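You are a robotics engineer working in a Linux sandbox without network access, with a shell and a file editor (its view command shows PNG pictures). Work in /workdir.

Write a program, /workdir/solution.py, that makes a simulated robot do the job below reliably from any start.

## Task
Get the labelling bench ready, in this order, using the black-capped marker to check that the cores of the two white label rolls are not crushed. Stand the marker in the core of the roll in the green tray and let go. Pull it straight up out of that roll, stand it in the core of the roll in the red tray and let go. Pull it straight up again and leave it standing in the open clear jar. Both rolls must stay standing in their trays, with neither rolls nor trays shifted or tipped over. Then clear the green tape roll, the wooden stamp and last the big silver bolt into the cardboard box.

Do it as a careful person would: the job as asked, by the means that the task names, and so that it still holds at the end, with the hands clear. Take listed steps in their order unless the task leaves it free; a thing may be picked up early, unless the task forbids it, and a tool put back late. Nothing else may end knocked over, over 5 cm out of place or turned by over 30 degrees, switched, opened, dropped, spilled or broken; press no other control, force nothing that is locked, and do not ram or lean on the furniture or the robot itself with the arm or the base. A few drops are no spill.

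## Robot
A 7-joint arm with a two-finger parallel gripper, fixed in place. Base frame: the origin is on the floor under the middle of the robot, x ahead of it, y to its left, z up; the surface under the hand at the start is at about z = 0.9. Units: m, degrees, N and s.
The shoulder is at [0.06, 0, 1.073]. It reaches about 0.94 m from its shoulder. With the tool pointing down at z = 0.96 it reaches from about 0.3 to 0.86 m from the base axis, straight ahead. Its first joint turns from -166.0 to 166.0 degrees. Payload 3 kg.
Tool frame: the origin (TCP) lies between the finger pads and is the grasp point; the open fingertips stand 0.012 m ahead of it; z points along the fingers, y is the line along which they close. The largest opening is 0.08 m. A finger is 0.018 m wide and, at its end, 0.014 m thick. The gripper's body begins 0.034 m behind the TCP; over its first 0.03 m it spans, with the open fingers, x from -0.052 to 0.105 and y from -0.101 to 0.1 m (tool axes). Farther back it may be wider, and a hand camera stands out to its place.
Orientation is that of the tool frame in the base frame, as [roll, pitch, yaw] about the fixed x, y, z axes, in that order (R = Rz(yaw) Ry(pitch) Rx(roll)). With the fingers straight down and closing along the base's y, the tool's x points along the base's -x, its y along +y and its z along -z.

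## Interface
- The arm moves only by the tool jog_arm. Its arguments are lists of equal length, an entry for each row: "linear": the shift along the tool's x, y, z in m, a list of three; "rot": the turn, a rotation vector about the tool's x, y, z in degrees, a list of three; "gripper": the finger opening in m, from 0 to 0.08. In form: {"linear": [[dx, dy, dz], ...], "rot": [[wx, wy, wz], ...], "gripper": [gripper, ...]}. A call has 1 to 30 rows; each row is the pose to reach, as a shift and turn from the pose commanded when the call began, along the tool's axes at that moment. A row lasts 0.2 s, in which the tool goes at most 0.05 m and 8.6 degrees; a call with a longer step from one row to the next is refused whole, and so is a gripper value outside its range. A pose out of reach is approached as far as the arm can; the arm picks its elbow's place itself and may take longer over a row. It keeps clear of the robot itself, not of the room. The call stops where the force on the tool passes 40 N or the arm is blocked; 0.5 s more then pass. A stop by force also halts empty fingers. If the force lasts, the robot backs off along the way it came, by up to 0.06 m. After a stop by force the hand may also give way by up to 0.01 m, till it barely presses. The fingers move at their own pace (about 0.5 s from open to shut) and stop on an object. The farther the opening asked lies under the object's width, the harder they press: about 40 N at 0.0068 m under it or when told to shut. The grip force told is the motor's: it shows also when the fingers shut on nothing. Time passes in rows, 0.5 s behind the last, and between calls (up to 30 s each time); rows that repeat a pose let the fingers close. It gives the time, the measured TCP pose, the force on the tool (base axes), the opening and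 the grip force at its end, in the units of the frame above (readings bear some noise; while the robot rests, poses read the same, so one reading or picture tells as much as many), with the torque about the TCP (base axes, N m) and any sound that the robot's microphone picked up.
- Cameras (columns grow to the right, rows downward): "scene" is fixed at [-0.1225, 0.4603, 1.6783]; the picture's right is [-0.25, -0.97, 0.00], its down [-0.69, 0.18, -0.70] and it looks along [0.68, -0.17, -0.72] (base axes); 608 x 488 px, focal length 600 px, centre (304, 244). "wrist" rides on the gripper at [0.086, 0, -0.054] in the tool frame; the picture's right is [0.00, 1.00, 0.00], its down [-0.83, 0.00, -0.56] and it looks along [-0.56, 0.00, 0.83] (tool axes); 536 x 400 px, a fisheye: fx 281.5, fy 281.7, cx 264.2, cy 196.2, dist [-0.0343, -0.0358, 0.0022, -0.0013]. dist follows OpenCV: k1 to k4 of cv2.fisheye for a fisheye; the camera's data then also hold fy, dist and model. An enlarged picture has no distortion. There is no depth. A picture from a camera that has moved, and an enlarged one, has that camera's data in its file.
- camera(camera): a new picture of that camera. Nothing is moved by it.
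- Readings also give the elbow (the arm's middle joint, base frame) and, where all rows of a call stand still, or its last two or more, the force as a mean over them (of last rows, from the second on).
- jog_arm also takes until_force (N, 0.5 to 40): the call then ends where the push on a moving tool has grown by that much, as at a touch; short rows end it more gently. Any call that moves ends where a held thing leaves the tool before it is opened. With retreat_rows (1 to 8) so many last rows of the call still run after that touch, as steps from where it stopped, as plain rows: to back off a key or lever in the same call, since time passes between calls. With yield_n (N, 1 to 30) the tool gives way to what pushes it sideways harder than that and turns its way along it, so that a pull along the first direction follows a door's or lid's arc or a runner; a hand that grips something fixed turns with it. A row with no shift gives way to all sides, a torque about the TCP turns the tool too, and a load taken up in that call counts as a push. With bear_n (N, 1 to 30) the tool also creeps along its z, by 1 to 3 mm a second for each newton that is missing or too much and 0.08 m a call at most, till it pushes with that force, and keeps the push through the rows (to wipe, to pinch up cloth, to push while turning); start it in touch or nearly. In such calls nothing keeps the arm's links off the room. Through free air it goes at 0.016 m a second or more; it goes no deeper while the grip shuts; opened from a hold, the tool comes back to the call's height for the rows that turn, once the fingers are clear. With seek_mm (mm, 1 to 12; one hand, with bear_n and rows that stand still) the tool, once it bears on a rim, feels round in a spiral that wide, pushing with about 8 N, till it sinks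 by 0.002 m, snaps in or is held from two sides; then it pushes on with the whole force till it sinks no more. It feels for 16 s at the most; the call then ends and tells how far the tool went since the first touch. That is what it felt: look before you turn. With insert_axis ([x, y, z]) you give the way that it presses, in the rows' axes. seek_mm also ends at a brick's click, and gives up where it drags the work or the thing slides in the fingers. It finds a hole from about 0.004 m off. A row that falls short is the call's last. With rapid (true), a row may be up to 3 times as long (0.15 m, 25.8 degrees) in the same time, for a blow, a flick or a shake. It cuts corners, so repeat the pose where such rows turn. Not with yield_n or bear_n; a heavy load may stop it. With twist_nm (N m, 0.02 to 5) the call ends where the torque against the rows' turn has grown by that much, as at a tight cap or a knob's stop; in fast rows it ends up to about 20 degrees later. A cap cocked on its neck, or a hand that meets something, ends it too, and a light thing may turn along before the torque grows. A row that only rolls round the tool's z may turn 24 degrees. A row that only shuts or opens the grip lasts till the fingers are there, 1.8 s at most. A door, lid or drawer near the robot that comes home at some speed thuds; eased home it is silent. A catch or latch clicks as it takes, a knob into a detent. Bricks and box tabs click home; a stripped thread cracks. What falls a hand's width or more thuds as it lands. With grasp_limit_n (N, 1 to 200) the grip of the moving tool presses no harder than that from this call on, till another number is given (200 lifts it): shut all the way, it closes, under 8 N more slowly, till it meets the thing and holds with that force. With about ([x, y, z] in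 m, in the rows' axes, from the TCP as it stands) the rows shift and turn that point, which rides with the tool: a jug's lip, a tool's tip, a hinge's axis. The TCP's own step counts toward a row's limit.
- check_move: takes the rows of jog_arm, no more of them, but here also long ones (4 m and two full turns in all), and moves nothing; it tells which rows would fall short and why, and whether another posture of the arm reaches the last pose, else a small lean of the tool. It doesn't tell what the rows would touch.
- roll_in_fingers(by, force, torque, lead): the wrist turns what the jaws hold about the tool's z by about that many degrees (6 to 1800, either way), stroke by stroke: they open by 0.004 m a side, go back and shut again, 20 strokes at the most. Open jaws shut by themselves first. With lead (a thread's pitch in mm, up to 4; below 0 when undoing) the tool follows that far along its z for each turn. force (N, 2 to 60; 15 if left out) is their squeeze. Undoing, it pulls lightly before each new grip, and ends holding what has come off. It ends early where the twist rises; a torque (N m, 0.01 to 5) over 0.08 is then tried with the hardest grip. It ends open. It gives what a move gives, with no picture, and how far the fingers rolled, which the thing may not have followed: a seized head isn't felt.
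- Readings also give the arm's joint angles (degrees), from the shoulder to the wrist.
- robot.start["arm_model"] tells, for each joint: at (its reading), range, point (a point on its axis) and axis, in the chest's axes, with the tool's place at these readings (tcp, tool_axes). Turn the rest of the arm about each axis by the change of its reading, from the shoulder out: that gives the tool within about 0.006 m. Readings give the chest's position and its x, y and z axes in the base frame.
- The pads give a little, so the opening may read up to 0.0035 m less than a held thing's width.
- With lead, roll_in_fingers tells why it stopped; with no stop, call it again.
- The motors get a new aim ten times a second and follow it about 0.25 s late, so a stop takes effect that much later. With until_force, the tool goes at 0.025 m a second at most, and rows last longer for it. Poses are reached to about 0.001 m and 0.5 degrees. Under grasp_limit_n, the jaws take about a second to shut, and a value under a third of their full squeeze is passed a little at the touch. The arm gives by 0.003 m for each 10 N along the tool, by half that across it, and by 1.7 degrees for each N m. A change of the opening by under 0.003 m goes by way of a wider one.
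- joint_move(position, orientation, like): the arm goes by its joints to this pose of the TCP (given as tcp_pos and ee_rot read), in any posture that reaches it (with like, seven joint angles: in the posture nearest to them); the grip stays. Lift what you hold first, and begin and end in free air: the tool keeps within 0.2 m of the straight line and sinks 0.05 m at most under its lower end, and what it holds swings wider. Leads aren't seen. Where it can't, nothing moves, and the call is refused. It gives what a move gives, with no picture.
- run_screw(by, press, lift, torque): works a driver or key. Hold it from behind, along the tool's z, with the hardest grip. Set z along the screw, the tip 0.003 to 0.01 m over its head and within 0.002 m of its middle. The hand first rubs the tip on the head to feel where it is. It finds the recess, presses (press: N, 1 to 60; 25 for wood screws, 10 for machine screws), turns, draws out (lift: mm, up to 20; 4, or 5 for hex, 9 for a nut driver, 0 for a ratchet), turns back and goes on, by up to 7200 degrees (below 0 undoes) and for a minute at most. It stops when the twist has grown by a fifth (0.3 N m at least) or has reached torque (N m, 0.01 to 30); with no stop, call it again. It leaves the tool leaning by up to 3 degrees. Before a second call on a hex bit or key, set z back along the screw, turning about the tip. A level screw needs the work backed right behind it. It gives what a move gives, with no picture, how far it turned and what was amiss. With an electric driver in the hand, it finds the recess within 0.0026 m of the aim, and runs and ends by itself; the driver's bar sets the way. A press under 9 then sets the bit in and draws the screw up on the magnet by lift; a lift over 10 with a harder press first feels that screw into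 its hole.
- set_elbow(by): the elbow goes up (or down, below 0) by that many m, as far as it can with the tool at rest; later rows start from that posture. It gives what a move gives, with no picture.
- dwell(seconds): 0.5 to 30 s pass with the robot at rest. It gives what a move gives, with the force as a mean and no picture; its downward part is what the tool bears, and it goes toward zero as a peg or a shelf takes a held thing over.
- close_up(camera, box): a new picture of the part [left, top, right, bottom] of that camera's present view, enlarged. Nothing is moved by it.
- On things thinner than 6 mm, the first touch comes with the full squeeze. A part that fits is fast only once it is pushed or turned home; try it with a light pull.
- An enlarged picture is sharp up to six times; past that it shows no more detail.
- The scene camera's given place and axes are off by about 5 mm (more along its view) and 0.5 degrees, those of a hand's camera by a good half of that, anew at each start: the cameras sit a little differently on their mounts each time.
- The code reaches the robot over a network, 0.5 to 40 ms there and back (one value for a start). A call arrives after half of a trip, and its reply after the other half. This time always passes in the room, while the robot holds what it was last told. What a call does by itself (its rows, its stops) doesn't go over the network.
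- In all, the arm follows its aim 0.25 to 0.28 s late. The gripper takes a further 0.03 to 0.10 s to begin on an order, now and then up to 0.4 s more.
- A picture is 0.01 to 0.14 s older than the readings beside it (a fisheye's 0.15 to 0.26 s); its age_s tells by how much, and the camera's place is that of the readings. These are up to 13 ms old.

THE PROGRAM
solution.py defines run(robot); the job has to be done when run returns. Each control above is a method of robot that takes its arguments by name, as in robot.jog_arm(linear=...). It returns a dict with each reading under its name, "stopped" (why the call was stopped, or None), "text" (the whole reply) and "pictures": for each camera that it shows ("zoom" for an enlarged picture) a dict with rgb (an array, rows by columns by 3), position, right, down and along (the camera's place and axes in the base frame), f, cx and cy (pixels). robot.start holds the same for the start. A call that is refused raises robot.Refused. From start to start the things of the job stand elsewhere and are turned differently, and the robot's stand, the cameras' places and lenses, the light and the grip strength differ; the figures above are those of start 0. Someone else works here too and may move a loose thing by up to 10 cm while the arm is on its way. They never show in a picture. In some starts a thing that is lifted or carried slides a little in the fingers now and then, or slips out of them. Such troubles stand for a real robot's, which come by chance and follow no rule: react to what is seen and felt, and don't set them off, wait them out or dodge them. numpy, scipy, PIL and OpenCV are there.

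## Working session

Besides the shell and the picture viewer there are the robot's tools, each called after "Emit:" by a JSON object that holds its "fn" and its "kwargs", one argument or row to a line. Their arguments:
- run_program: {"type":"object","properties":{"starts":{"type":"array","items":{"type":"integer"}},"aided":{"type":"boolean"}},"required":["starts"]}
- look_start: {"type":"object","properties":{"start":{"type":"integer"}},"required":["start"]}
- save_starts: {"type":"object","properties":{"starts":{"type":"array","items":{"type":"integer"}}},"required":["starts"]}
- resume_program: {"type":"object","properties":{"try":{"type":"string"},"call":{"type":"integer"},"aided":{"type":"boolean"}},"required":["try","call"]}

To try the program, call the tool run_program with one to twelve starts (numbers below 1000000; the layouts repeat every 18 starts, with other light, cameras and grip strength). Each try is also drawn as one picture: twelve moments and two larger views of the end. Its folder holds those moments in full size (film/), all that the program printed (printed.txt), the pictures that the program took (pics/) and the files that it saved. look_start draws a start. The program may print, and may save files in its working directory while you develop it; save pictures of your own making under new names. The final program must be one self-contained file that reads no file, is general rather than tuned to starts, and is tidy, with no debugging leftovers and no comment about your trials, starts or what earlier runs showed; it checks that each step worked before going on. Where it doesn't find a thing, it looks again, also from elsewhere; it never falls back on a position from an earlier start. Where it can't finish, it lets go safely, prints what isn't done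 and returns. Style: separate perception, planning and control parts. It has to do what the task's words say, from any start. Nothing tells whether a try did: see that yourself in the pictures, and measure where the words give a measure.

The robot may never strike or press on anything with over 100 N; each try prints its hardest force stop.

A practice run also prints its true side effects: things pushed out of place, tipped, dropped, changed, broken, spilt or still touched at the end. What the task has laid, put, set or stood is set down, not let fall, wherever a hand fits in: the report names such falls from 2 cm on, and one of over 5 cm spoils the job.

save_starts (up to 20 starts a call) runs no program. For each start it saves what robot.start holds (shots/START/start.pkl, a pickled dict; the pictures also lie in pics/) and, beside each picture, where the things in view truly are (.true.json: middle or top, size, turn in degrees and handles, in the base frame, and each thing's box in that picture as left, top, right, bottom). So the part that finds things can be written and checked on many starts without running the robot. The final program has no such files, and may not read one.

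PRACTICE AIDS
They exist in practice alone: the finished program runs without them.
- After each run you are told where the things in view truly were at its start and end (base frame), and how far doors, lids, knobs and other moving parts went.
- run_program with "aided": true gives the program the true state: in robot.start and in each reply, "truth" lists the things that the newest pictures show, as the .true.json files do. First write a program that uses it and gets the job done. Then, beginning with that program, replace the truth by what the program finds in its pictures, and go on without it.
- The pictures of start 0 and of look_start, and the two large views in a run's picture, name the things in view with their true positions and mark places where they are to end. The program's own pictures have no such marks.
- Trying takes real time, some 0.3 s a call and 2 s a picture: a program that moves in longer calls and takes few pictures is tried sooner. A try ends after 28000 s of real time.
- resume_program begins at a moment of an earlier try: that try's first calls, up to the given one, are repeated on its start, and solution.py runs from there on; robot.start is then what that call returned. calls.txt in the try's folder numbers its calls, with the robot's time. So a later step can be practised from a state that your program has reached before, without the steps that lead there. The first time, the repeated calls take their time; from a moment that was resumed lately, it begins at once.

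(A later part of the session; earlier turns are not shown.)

View /tmp/a.png

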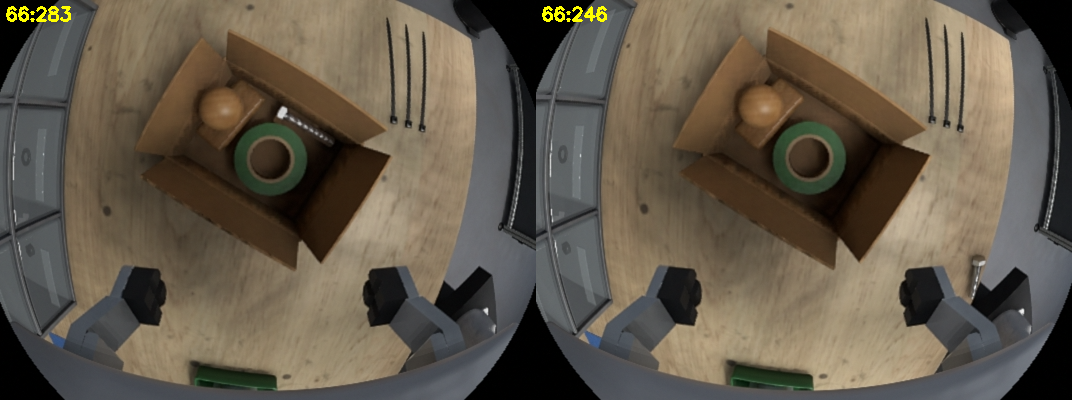

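```bash
cd /workdir; wc -l src/*.py dev/hooks.py; cat src/c_planning.py
```

```text
  284 src/a_geometry.py
  511 src/b_perception.py
  411 src/c_planning.py
  114 src/d_control.py
  635 src/e_job.py
   80 dev/hooks.py
 2035 total
# ==================================================================================================
# Planning: the arm's reach and the room that it needs
# ==================================================================================================

class Kinematics:
    """The arm's joints, as robot.start describes them."""

    def __init__(self, start):
        model = start["arm_model"]
        chest = Pose(start["chest position"], np.transpose(start["chest axes"]))
        self.home = np.radians(model["at"])
        self.low, self.high = np.radians(np.add(model["range"], [10, -10])).T
        self.low[3] = np.radians(42)        # straighter than this, the elbow has no reach in hand
        self.points = chest.apply(model["point"])
        self.axes = unit(np.array(model["axis"])) @ chest.R.T
        self.tool = chest @ Pose(model["tcp"], np.transpose(model["tool_axes"]))
        self.shoulder = self.points[0]
        self.wrist = self.tool.local(self.points[5])
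        self.reach = np.linalg.norm(self.forward(self.low)[1][5] - self.shoulder)

    def forward(self, joints):
        """The tool's pose, and a point and the direction of each joint's axis."""
        moved, points, axes = Pose(), [], []
        for point, axis, angle in zip(self.points, self.axes, joints - self.home):
            points.append(moved.apply(point))
            axes.append(moved.R @ axis)
            rotation = turn(axis * angle)
            moved = moved @ Pose(point - rotation @ point, rotation)
        return moved @ self.tool, np.array(points), np.array(axes)

    def solve(self, target, joints, steps=30, slack=0.0):
        """Joint angles for a pose, found from a posture near it; None if it is out of reach."""
        low, high = self.low - slack, self.high + slack
        for _ in range(steps):
            tool, points, axes = self.forward(joints)
            miss = np.append(target.p - tool.p, 0.3 * cv2.Rodrigues(target.R @ tool.R.T)[0])
            if np.linalg.norm(miss) < 0.001:
                return joints
            jacobian = np.hstack([np.cross(axes, tool.p - points), 0.3 * axes]).T
            step = jacobian.T @ np.linalg.solve(jacobian @ jacobian.T + 4e-4 * np.eye(6), miss)
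            joints = np.clip(joints + step / max(1, np.abs(step).max() / 0.4), low, high)
        return None

    def polar(self, point):
        offset = point[:2] - self.shoulder[:2]
        return np.linalg.norm(offset), heading(offset)

    def from_polar(self, radius, azimuth, z):
        return np.append(self.shoulder[:2] + radius * np.array([np.cos(azimuth), np.sin(azimuth)]), z)

    def may_reach(self, places, R):
        """Whether the arm is long enough to hold the tool so at these places."""
        offsets = (places - self.shoulder) @ R
        across = np.linalg.norm(offsets[..., :2], axis=-1) - np.linalg.norm(self.wrist[:2])
        return np.hypot(across, offsets[..., 2] + self.wrist[2]) < self.reach

    def posture(self, target):
        """An easy, elbow-up posture for a pose; None if it is out of reach."""
        if not self.may_reach(target.p, target.R):
            return None
        azimuth = self.polar(target.apply(UP * self.wrist[2]))[1]
        roll = wrap(azimuth + np.pi - tool_angles(target.R)[0] + np.pi / 4) - np.pi / 4
        return self.solve(target, np.array([azimuth, 0.3, 0, 1.6, 0, 1.2, roll]))

    def link_boxes(self, joints):
        """The wrist and the forearm as boxes."""
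        tool, points, axes = self.forward(joints)
        frames = [Pose(points[5], np.column_stack([np.cross(axes[5], along), axes[5], along]))
                  for along in (tool.R[:, 2], axes[4])]
        toward_hand = sorted([0, frames[0].local(tool.p)[0]])
        return (boxes_at(frames[0], [(toward_hand, (-0.055, 0.055), (-0.055, 0.055))])
                + boxes_at(frames[1], [((-0.055, 0.055), (-0.06, 0.13), (-0.38, 0.055))]))


def tool_angles(R):
    """A tool orientation as its yaw, and the swing that then tips it from straight down."""
    tilt = swing(-UP, R[:, 2])
    return heading(turn(-tilt) @ R[:, 0]), tilt


def boxes_at(pose, spans):
    """Boxes, given by their spans in a frame, as (middle, axes, half sizes)."""
    return [(pose.apply(np.mean(span, axis=1)), pose.R, np.ptp(span, axis=1) / 2) for span in spans]


def hand_boxes(pose, opening, load=None):
    boxes = boxes_at(pose, HAND_BODY + finger_spans(opening))
    if load:
        corners = load.shape.corners
        boxes += boxes_at(pose @ load.pose, [np.column_stack([corners.min(0), corners.max(0)])])
    return boxes


class Obstacles:
    """The bench and the top points of all that stands on it; below them nothing is free."""

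    def __init__(self, bench, points):
        self.bench, self.points = bench, points
        self.tree = cKDTree(points[:, :2])

    def lift_needed(self, boxes, margin, over_bench=0.0):
        """How far some boxes must rise to keep a margin; below 0 if they may sink that far."""
        middles, axes, halves = (np.array(column) for column in zip(*boxes))
        extents = np.einsum("bij,bj->bi", np.abs(axes), halves + margin)
        depths = np.einsum("bj,bj->b", np.abs(axes[:, 2]), halves)
        lift = np.max(self.bench + over_bench - middles[:, 2] + depths)
        nearby = self.tree.query_ball_point(middles[:, :2], extents[:, :2].max(1), p=np.inf)
        for middle, R, half, near in zip(middles, axes, halves + margin, nearby):
            if near:
                local = (self.points[near] - middle) @ R
                up = np.where(np.abs(R[2]) < 1e-6, 1e-6, R[2])
                through, span = local / up, half / np.abs(up)
                enter, leave = (through - span).max(1), (through + span).min(1)
                lift = max(lift, leave[enter < leave].max(initial=-1))
        return lift

    def crowding(self, boxes, margins=(0.003, 0.006, 0.011, 0.018)):
        """0 if boxes can come down to their place with room to spare, more if tight, else inf."""
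        for missing, margin in zip(range(len(margins), 0, -1), margins):
            if self.lift_needed(boxes, margin) > 0:
                return np.inf if margin == margins[0] else missing ** 2 / 3
        return 0.0


def reachable(kinematics, obstacles, pose, rise):
    """Whether the arm can take a pose, and the same pose higher up, with its links free."""
    joints = kinematics.posture(pose)
    return (joints is not None and kinematics.solve(pose.shifted(UP * rise), joints) is not None
            and obstacles.lift_needed(kinematics.link_boxes(joints), 0.01, 0.03) <= 0)


def sweep_path(kinematics, start, goal, long_way, inward, upright):
    """Poses that go round the robot from start to goal.

    On the way the hand draws in by so much, and loses that share of its tilt.
    """
    (radius, azimuth), (end_radius, end_azimuth) = kinematics.polar(start.p), kinematics.polar(goal.p)
    (yaw, tilt), (end_yaw, end_tilt) = tool_angles(start.R), tool_angles(goal.R)
    sweep, spin = wrap(end_azimuth - azimuth), wrap(end_yaw - yaw)
    spin -= long_way * np.copysign(2 * np.pi, spin)
    travel = abs(sweep) * max(radius, end_radius) + abs(end_radius - radius) + 2 * inward
    turning = abs(spin) + (1 + upright) * np.linalg.norm(end_tilt - tilt)
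    path = []
    for t in np.linspace(0, 1, 3 + int((1.4 if inward else 1) * max(travel / 0.025, turning / 0.09))):
        bulge, share = np.sin(np.pi * t), t * t * (3 - 2 * t) if inward else t
        r = radius + share * (end_radius - radius)
        place = kinematics.from_polar(max(r - inward * bulge, min(r, 0.4)), azimuth + share * sweep,
                                      start.p[2] + share * (goal.p[2] - start.p[2]))
        tipped = turn((tilt + share * (end_tilt - tilt)) * (1 - upright * bulge ** 2))
        path.append(Pose(place, tipped @ tool_down(yaw + share * spin)))
    return path


def routes(kinematics, obstacles, start, joints, goal, opening, load):
    """Lists of poses that lead from above start, over all obstacles, to above goal."""
    def lift(pose, end_margin):
        from_ends = min(np.linalg.norm(pose.p - end.p) for end in (start, goal))
        margin = min(0.02, end_margin + 0.3 * from_ends)
        return max(0, obstacles.lift_needed(hand_boxes(pose, opening, load), margin, 0.025))

    for end_margin, (inward, upright), long_way in itertools.product(
            (0.02, 0.002), ((0, 0), (0.08, 0.7), (0.18, 1)), (False, True)):
        at_ends = max(lift(start, end_margin), lift(goal, end_margin))
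        if at_ends > 0.16 or (end_margin < 0.02 and not inward):
            continue
        path = sweep_path(kinematics, start, goal, long_way, inward, upright)
        lifts = np.array([lift(pose, end_margin) for pose in path])
        if lifts.max() < 0.12 + at_ends + inward:
            path = [pose.shifted(UP * height) for pose, height in zip(path, arch_over(lifts))]
            if links_stay_free(kinematics, obstacles, joints, path + [goal]):
                yield path


def arch_over(heights):
    """The lowest arch without dips that passes over all the heights."""
    arch = heights.copy()
    for a, b in itertools.combinations(range(len(heights)), 2):
        arch[a:b + 1] = np.maximum(arch[a:b + 1], np.linspace(heights[a], heights[b], b - a + 1))
    return arch


def links_stay_free(kinematics, obstacles, joints, path):
    for pose in path:
        joints = kinematics.solve(pose, joints, 12, slack=0.12)
        if joints is None or obstacles.lift_needed(kinematics.link_boxes(joints), 0.005, 0.02) > 0:
            return False
    return True


def viewpoints(kinematics, obstacles, point, distance, yaw, opening, load, leans=(0, 12, -12, 24)):
    """Free poses from which the hand's camera sees a point, those nearest to a yaw first."""
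    sight = unit(np.array([-0.42, 0.3 if load else 0.0, 0.9]))      # past a load, to one side
    choices = itertools.product(wrap(full_circle(12)), enumerate(leans), (0, 0.06, 0.12))
    for spin, (_, lean), extra in sorted(choices, key=lambda c: abs(c[0]) + c[1][0] + 15 * c[2]):
        R = tool_down(yaw + spin, np.radians(lean))
        pose = Pose(point - R @ (CAMERA_PLACE + (distance + extra) * sight), R)
        if (obstacles.lift_needed(hand_boxes(pose, opening, load), 0.02, 0.03) <= 0
                and reachable(kinematics, obstacles, pose, 0.02)):
            yield pose


# ==================================================================================================
# Planning: how to take hold of things and where to put them
# ==================================================================================================

HOVER = 0.09            # over a grasp, for a last look
BOX_HOVER = 0.108       # of a thing over its place on the box's floor
MOST_FALL = 0.058       # the hand does not fit between the box's flaps, so low things drop in
# Leans of the tool in degrees, and what they cost.
LEANS = {0: 0, 10: 0.6, -10: 0.6, 19: 1.4, -19: 1.6, 27: 2.4, -25: 2.8, 33: 4}


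@dataclass
class Choice:
    """A pose of the tool for taking or leaving something; the lower its cost, the better."""
    pose: Pose
    opening: float
    cost: float
    width: float = 0.0          # of the thing between the fingers
    fall: float = 0.0           # from where the thing is let go to where it lands


def feasible(kinematics, obstacles, choices, rise):
    """The choices that are free from above and within reach, best first."""
    queue = [(choice.cost, n, False) for n, choice in enumerate(choices)
             if kinematics.may_reach(choice.pose.p + UP * rise, choice.pose.R)]
    heapq.heapify(queue)
    while queue:
        _, n, checked = heapq.heappop(queue)
        choice = choices[n]
        if not checked:
            choice.cost += obstacles.crowding(hand_boxes(choice.pose, choice.opening))
            heapq.heappush(queue, (choice.cost, n, True))
        elif choice.cost < np.inf and reachable(kinematics, obstacles, choice.pose, rise):
            yield choice


def fingertip_drop(R, opening):
    """How far the lowest corner of the fingers lies below the TCP."""
    return np.abs(R[2]) @ [FINGER_HALF_WIDTH, opening / 2 + 0.016, FINGERTIP]


def grasps_at(point, direction, floor, width, opening, leans, rolls=((0, 0),), cost=0.0):
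    """Grasps at a point that close across a direction, with the camera toward that direction.

    leans and rolls (about the direction) map degrees to costs; the fingers stay above floor.
    """
    across = unit(np.cross(direction, UP))
    level = np.column_stack([direction, across, np.cross(direction, across)])
    choices = []
    for (lean, lean_cost), (roll, roll_cost) in itertools.product(leans.items(), dict(rolls).items()):
        rolled = level @ turn(X * np.radians(roll))
        R, away = rolled @ turn(Y * np.radians(lean)), -rolled[:, 2]
        shift = max(0, floor + fingertip_drop(R, opening) - point[2]) / away[2]
        on_pads = np.abs(away @ R) @ [FINGER_HALF_WIDTH, 0, FINGERTIP] - shift
        if on_pads > 0.0025:
            choices.append(Choice(Pose(point + shift * away, R), opening,
                                  cost + lean_cost + roll_cost, width))
    return choices


def level_directions(count):
    return circle(1, 0, count)


def marker_grasps_to_stand(marker, bench):
    """Leaning grasps on a lying marker's cap, so that a quarter turn stands it on its tail."""
    return [choice for along, cost in ((0.112, 0), (0.122, 0.6), (0.098, 1.2))
            for choice in grasps_at(marker.pose.apply(UP * along), -marker.pose.R[:, 2], bench + 0.002,
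                                    0.018, 0.038, {38: 0, 32: 0.7, 26: 2}, {0: 0, -5: 1, 5: 1}, cost)]


def marker_grasps_to_shift(marker, bench):
    """Any grasps on a lying marker, for laying it down elsewhere."""
    return [choice for along, side, opening in itertools.product(
                (0.072, 0.055, 0.04, 0.025, 0.105, 0.12), (-1, 1), (0.038, 0.028))
            for choice in grasps_at(marker.pose.apply(UP * along), side * marker.pose.R[:, 2],
                                    bench + 0.002, 0.018, opening, {0: 0, 15: 2, -15: 2, 30: 3},
                                    {0: 0, -8: 2, 8: 2}, 20 * abs(along - 0.072) + (opening < 0.03))]


def marker_grasps_from_above(marker, holder):
    """Grasps on a standing marker's cap that set it upright in its holder as they close."""
    cap = marker.pose.apply(UP * (MARKER_LENGTH - 0.022))
    choices = []
    for yaw, (lean, cost) in itertools.product(full_circle(24), {-15: 0, 0: 1, -28: 1.5}.items()):
        R = tool_down(yaw, np.radians(lean))
        along, across, _ = (cap - holder.pose.p) @ tool_down(yaw)
        shift = across - np.clip(across, -0.002, 0.002)
        choices.append(Choice(Pose(cap - shift * R[:, 1], R), OPEN, cost + 100 * abs(along), 0.018))
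    return choices


def bolt_grasps(bolt, bench):
    """Grasps across the bolt's shank, askew ones that turn it as they close, and ones on its ends."""
    axis, floor = bolt.pose.R[:, 2], bench + 0.001
    holds = [(along * axis, skew, 0.011, opening, 200 * abs(along) + abs(skew) / 8 + (opening < 0.03))
             for along, opening in itertools.product((0, -0.01, 0.01), (0.032, 0.024))
             for skew in ((0, -13, 13, -26, 26) if opening > 0.03 and not along else (0,))]
    holds.append((0, 90, BOLT_LENGTH, 0.076, 6))
    return [choice for (offset, skew, width, opening, cost), side in itertools.product(holds, (-1, 1))
            for choice in grasps_at(bolt.middle + offset, side * turn(UP * np.radians(skew)) @ axis,
                                    floor, width, opening, LEANS, cost=cost)]


def tape_grasps(tape, bench):
    """Grasps on the tape's wall with one finger in its hole, or on its faces if it is on edge."""
    axis = tape.pose.R[:, 2]
    if abs(axis[2]) < 0.5:
        return [choice for side in (-1, 1) for choice in grasps_at(
            tape.middle + UP * 0.018, side * np.cross(axis, UP), bench, 0.019, 0.045, LEANS)]
    return [choice for direction, side in itertools.product(level_directions(24), (-1, 1))
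            for choice in grasps_at(tape.middle + side * 0.023 * np.cross(direction, UP), direction,
                                    bench + 0.004, 0.015, 0.032, LEANS)]


def stamp_grasps(stamp, bench):
    """Grasps on the stamp's knob, and on its neck and base if it has fallen over."""
    lengthwise, crosswise, axis = stamp.pose.R.T
    upright = axis[2] > 0.9
    # The place on the stamp, the line along which the fingers close, the width there and the cost.
    heights = {KNOB_HEIGHT - 0.004: 0, KNOB_HEIGHT + 0.004: 3} if upright else {KNOB_HEIGHT: 1}
    holds = [((0, 0, height), closing, 2 * KNOB_RADIUS, cost + 3 * abs(closing @ axis))
             for closing in level_directions(24)[:12] for height, cost in heights.items()]
    if not upright:
        holds += [((x, 0, 0.009), closing, width, 0.5) for x in (-0.02, 0, 0.02)
                  for closing, width in ((lengthwise, 0.062), (crosswise, 0.028), (axis, 0.018))
                  if abs(closing[2]) < 0.35 and (x == 0 or width < 0.06)]
        holds.append(((0, 0, 0.034), np.cross(axis, UP), 0.017, 1))
    choices = []
    for (place, closing, width, cost), side in itertools.product(holds, (-1, 1)):
        rolls = {0: 0, -12: 3, 12: 3} if place[2] > 0.05 else {0: 0}
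        choices += grasps_at(stamp.pose.apply(place), side * unit(np.cross(closing, UP)), bench + 0.003,
                             width, min(OPEN, width + 0.024), {**LEANS, 23: 2}, rolls, cost)
    if upright:
        return choices
    itself = Obstacles(-np.inf, stamp.top)
    return [choice for choice in choices
            if itself.lift_needed(hand_boxes(choice.pose, choice.width + 0.01), 0) <= 0]


def marker_stands(held, foot, now):
    """Tool poses that stand the held marker upright on a foot point, nearest to now first."""
    upright = turn(swing(now.R @ held.pose.R[:, 2], UP)) @ now.R
    return [Choice(Pose(foot - R @ held.pose.p, R), 0.05, abs(spin) / 2)
            for spin in wrap(full_circle(24)) for R in [turn(UP * spin) @ upright]]


def layings(held, taken_as, near, bare, bench):
    """Tool poses, turned as it was taken but for the yaw, that set a thing on wide bare bench."""
    tree = cKDTree(bare[:, :2])
    spots = bare[np.unique(np.round(bare[:, :2] / 0.03), axis=0, return_index=True)[1]]
    body = held.pose.apply(held.shape.corners) @ taken_as.T
    middle = np.append((body.min(0) + body.max(0))[:2] / 2, body[:, 2].min())
    room = top_points((body[:, None] - middle + circle(0.025, 0, 8)).reshape(-1, 3), 0.02)
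    for spot, spin in itertools.product(spots[np.argsort(np.linalg.norm(spots - near, axis=1))],
                                        full_circle(12)):
        rotation, spot = turn(UP * spin), np.append(spot[:2], bench)
        if tree.query((spot + room @ rotation.T)[:, :2])[0].max() < 0.008:
            yield Pose(spot - rotation @ middle, rotation @ taken_as)


def fall_cost(fall):
    return 300 * fall + 1200 * max(0, fall - 0.045)


def box_placements(kinematics, obstacles, box, contents, held, lean, opening, tilt_cost, keep_room):
    """Choices that leave the held thing in the box as low as the hand can go, best first.

    Each radian by which the tool's lean differs from the given one costs tilt_cost; with
    keep_room the thing goes to one end of the box.
    """
    body = held.pose.apply(held.shape.corners)
    middle = body.mean(0)
    outline = top_points(held.pose.apply(held.shape.surface) @ tool_down(0, lean).T, 0.008)
    outline = outline @ tool_down(0, lean) - middle
    spots = block(np.linspace(-0.045, 0.045, 19), np.linspace(-0.03, 0.03, 11), [0])
    filled = box.pose.local(np.vstack([thing.top for thing in contents] + [np.full(3, 9.0)]))
    queue = []
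    for new_lean in [lean] + [a for a in np.radians(list(LEANS)) if 0.05 < abs(a - lean) < 0.6]:
        upright = tool_down(0, new_lean)[2]
        under_palm = np.min(block(*HAND_BODY[0]) @ upright) - np.min(body @ upright)
        settling = np.min((body - middle) @ tool_down(0, lean)[2]) - np.min((body - middle) @ upright)
        least_fall = max(0, BOX_TOP + 0.003 - BOX_FLOOR - under_palm)
        in_the_way = cKDTree(filled[filled[:, 2] > least_fall, :2])
        for yaw in full_circle(24):
            R = tool_down(yaw, new_lean)
            spread = (body - middle) @ R.T @ box.pose.R
            places = box.pose.apply(spots + UP * (BOX_FLOOR - spread[:, 2].min())) - R @ middle
            to_walls = np.minimum(BOX_INSIDE - spots[:, :2] - spread[:, :2].max(0),
                                  BOX_INSIDE + spots[:, :2] + spread[:, :2].min(0)).min(1)
            fits = (to_walls > 0.004) & kinematics.may_reach(places + UP * BOX_HOVER, R)
            covered = spots[fits, None] + outline @ R.T @ box.pose.R
            to_others = in_the_way.query(covered[..., :2], distance_upper_bound=0.012)[0].min(1)
            costs = (0.012 / np.minimum(to_walls[fits], 0.012) - 1
                     + np.interp(to_others, [0.002, 0.004, 0.007, 0.012], [25, 7, 2, 0])
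                     + keep_room * 150 * np.maximum(0, 0.025 - np.abs(spots[fits, 0]))
                     + tilt_cost * abs(new_lean - lean) + 300 * max(0, settling))
            for k in np.argsort(costs)[:48:3]:
                queue.append((costs[k] + fall_cost(least_fall), len(queue), False,
                              Choice(Pose(places[fits][k], R), opening, costs[k])))
    heapq.heapify(queue)
    while queue:
        cost, n, checked, choice = heapq.heappop(queue)
        if not checked:
            fall = max(0, obstacles.lift_needed(hand_boxes(choice.pose, opening), 0.003))
            if fall < MOST_FALL:
                choice = replace(choice, pose=choice.pose.shifted(UP * fall), fall=fall)
                heapq.heappush(queue, (choice.cost + fall_cost(fall), n, True, choice))
        elif reachable(kinematics, obstacles, choice.pose, BOX_HOVER - choice.fall):
            yield replace(choice, cost=cost)
```

```bash
cd /workdir; cat src/d_control.py
```

```text
# ==================================================================================================
# Control
# ==================================================================================================

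class Arm:
    """Moves the arm and the fingers, and takes the hand camera's pictures."""

    MOST_ROWS = 30
    FULL_GRIP = 200

    def __init__(self, robot):
        self.robot, self.reading = robot, robot.start
        self.opening = OPEN

    @property
    def pose(self):
        return Pose(self.reading["tcp_pos"],
                    Rotation.from_euler("xyz", self.reading["ee_rot"], degrees=True).as_matrix())

    @property
    def joints(self):
        return np.radians(self.reading["joint angles"])

    @property
    def width(self):
        return self.reading["gripper_width"]

    def _call(self, control, **arguments):
        try:
            self.reading = control(**arguments)
        except self.robot.Refused as refusal:
            raise Setback(f"a move was refused: {refusal}") from refusal
        return self.reading["stopped"]

    def _rows(self, poses):
        here = self.pose
        return {"linear": [here.local(pose.p).tolist() for pose in poses],
                "rot": [np.degrees(rotvec(here.R.T @ pose.R)).tolist() for pose in poses],
                "gripper": [self.opening] * len(poses)}

    def _jog(self, poses, **options):
        return self._call(self.robot.jog_arm, **self._rows(poses), **options)

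    def _send(self, poses, step, **options):
        """Goes through poses in rows no longer than step; tells why it stopped early, if it did."""
        rows, last = [], self.pose
        for pose in poses:
            shift, spin = pose.p - last.p, rotvec(last.R.T @ pose.R)
            count = 1 + int(max(np.linalg.norm(shift) / step, np.linalg.norm(spin) / 0.125))
            rows += [Pose(last.p + t * shift, last.R @ turn(t * spin))
                     for t in np.arange(1, count + 1) / count]
            last = pose
        for first in range(0, len(rows), self.MOST_ROWS):
            stopped = self._jog(rows[first:first + self.MOST_ROWS], **options)
            if stopped:
                return stopped
        return None

    def can_follow(self, poses):
        """Whether the robot finds all these poses within its reach and clear of its own body."""
        picks = np.linspace(0, len(poses) - 1, min(len(poses), self.MOST_ROWS)).round().astype(int)
        try:
            reply = self.robot.check_move(**self._rows([poses[i] for i in picks]))
        except self.robot.Refused:
            return False
        return "fall short" not in reply["text"]

    def follow(self, poses, step=0.04):
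        stopped = self._send(poses, step)
        miss = np.linalg.norm(self.pose.p - poses[-1].p)
        if stopped or miss > 0.015 or angle_between(self.pose.R, poses[-1].R) > 0.09:
            raise Setback(f"a move fell short ({stopped or 'out of reach'})")

    def move(self, pose, step=0.04):
        self.follow([pose], step)

    def rise(self, by, step=0.02):
        self.move(self.pose.shifted(UP * by), step)

    def settle(self, pose):
        """Goes to a pose as exactly as the arm can."""
        for _ in range(4):
            if np.linalg.norm(self.pose.p - pose.p) < 7e-4 and angle_between(self.pose.R, pose.R) < 0.005:
                return
            self.move(pose, 0.015)

    def feel(self, pose, step=0.004, force=3.0):
        """Goes slowly to a pose; True if it touched something on the way."""
        return bool(self._send([pose], step, until_force=force))

    def raise_elbow(self):
        self._call(self.robot.set_elbow, by=0.3)

    def change_posture(self, pose, joints):
        """Goes by the joints to a pose, in the posture nearest to these angles."""
        angles = Rotation.from_matrix(pose.R).as_euler("xyz", degrees=True)
        self._call(self.robot.joint_move, position=pose.p.tolist(), orientation=angles.tolist(),
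                   like=np.degrees(joints).tolist())

    def set_fingers(self, opening, force=FULL_GRIP):
        self.opening = opening
        self._jog([self.pose], grasp_limit_n=force)

    def grip(self):
        """Closes gently, so that the thing can settle between the pads, and then firmly."""
        self.set_fingers(0.0, 6)
        self.set_fingers(0.0)

    def look(self, mount):
        self.reading = self.robot.dwell(seconds=0.5)
        picture = self.robot.camera(camera="wrist")["pictures"]["wrist"]
        return View(picture, mount, self.pose, self.width)
```

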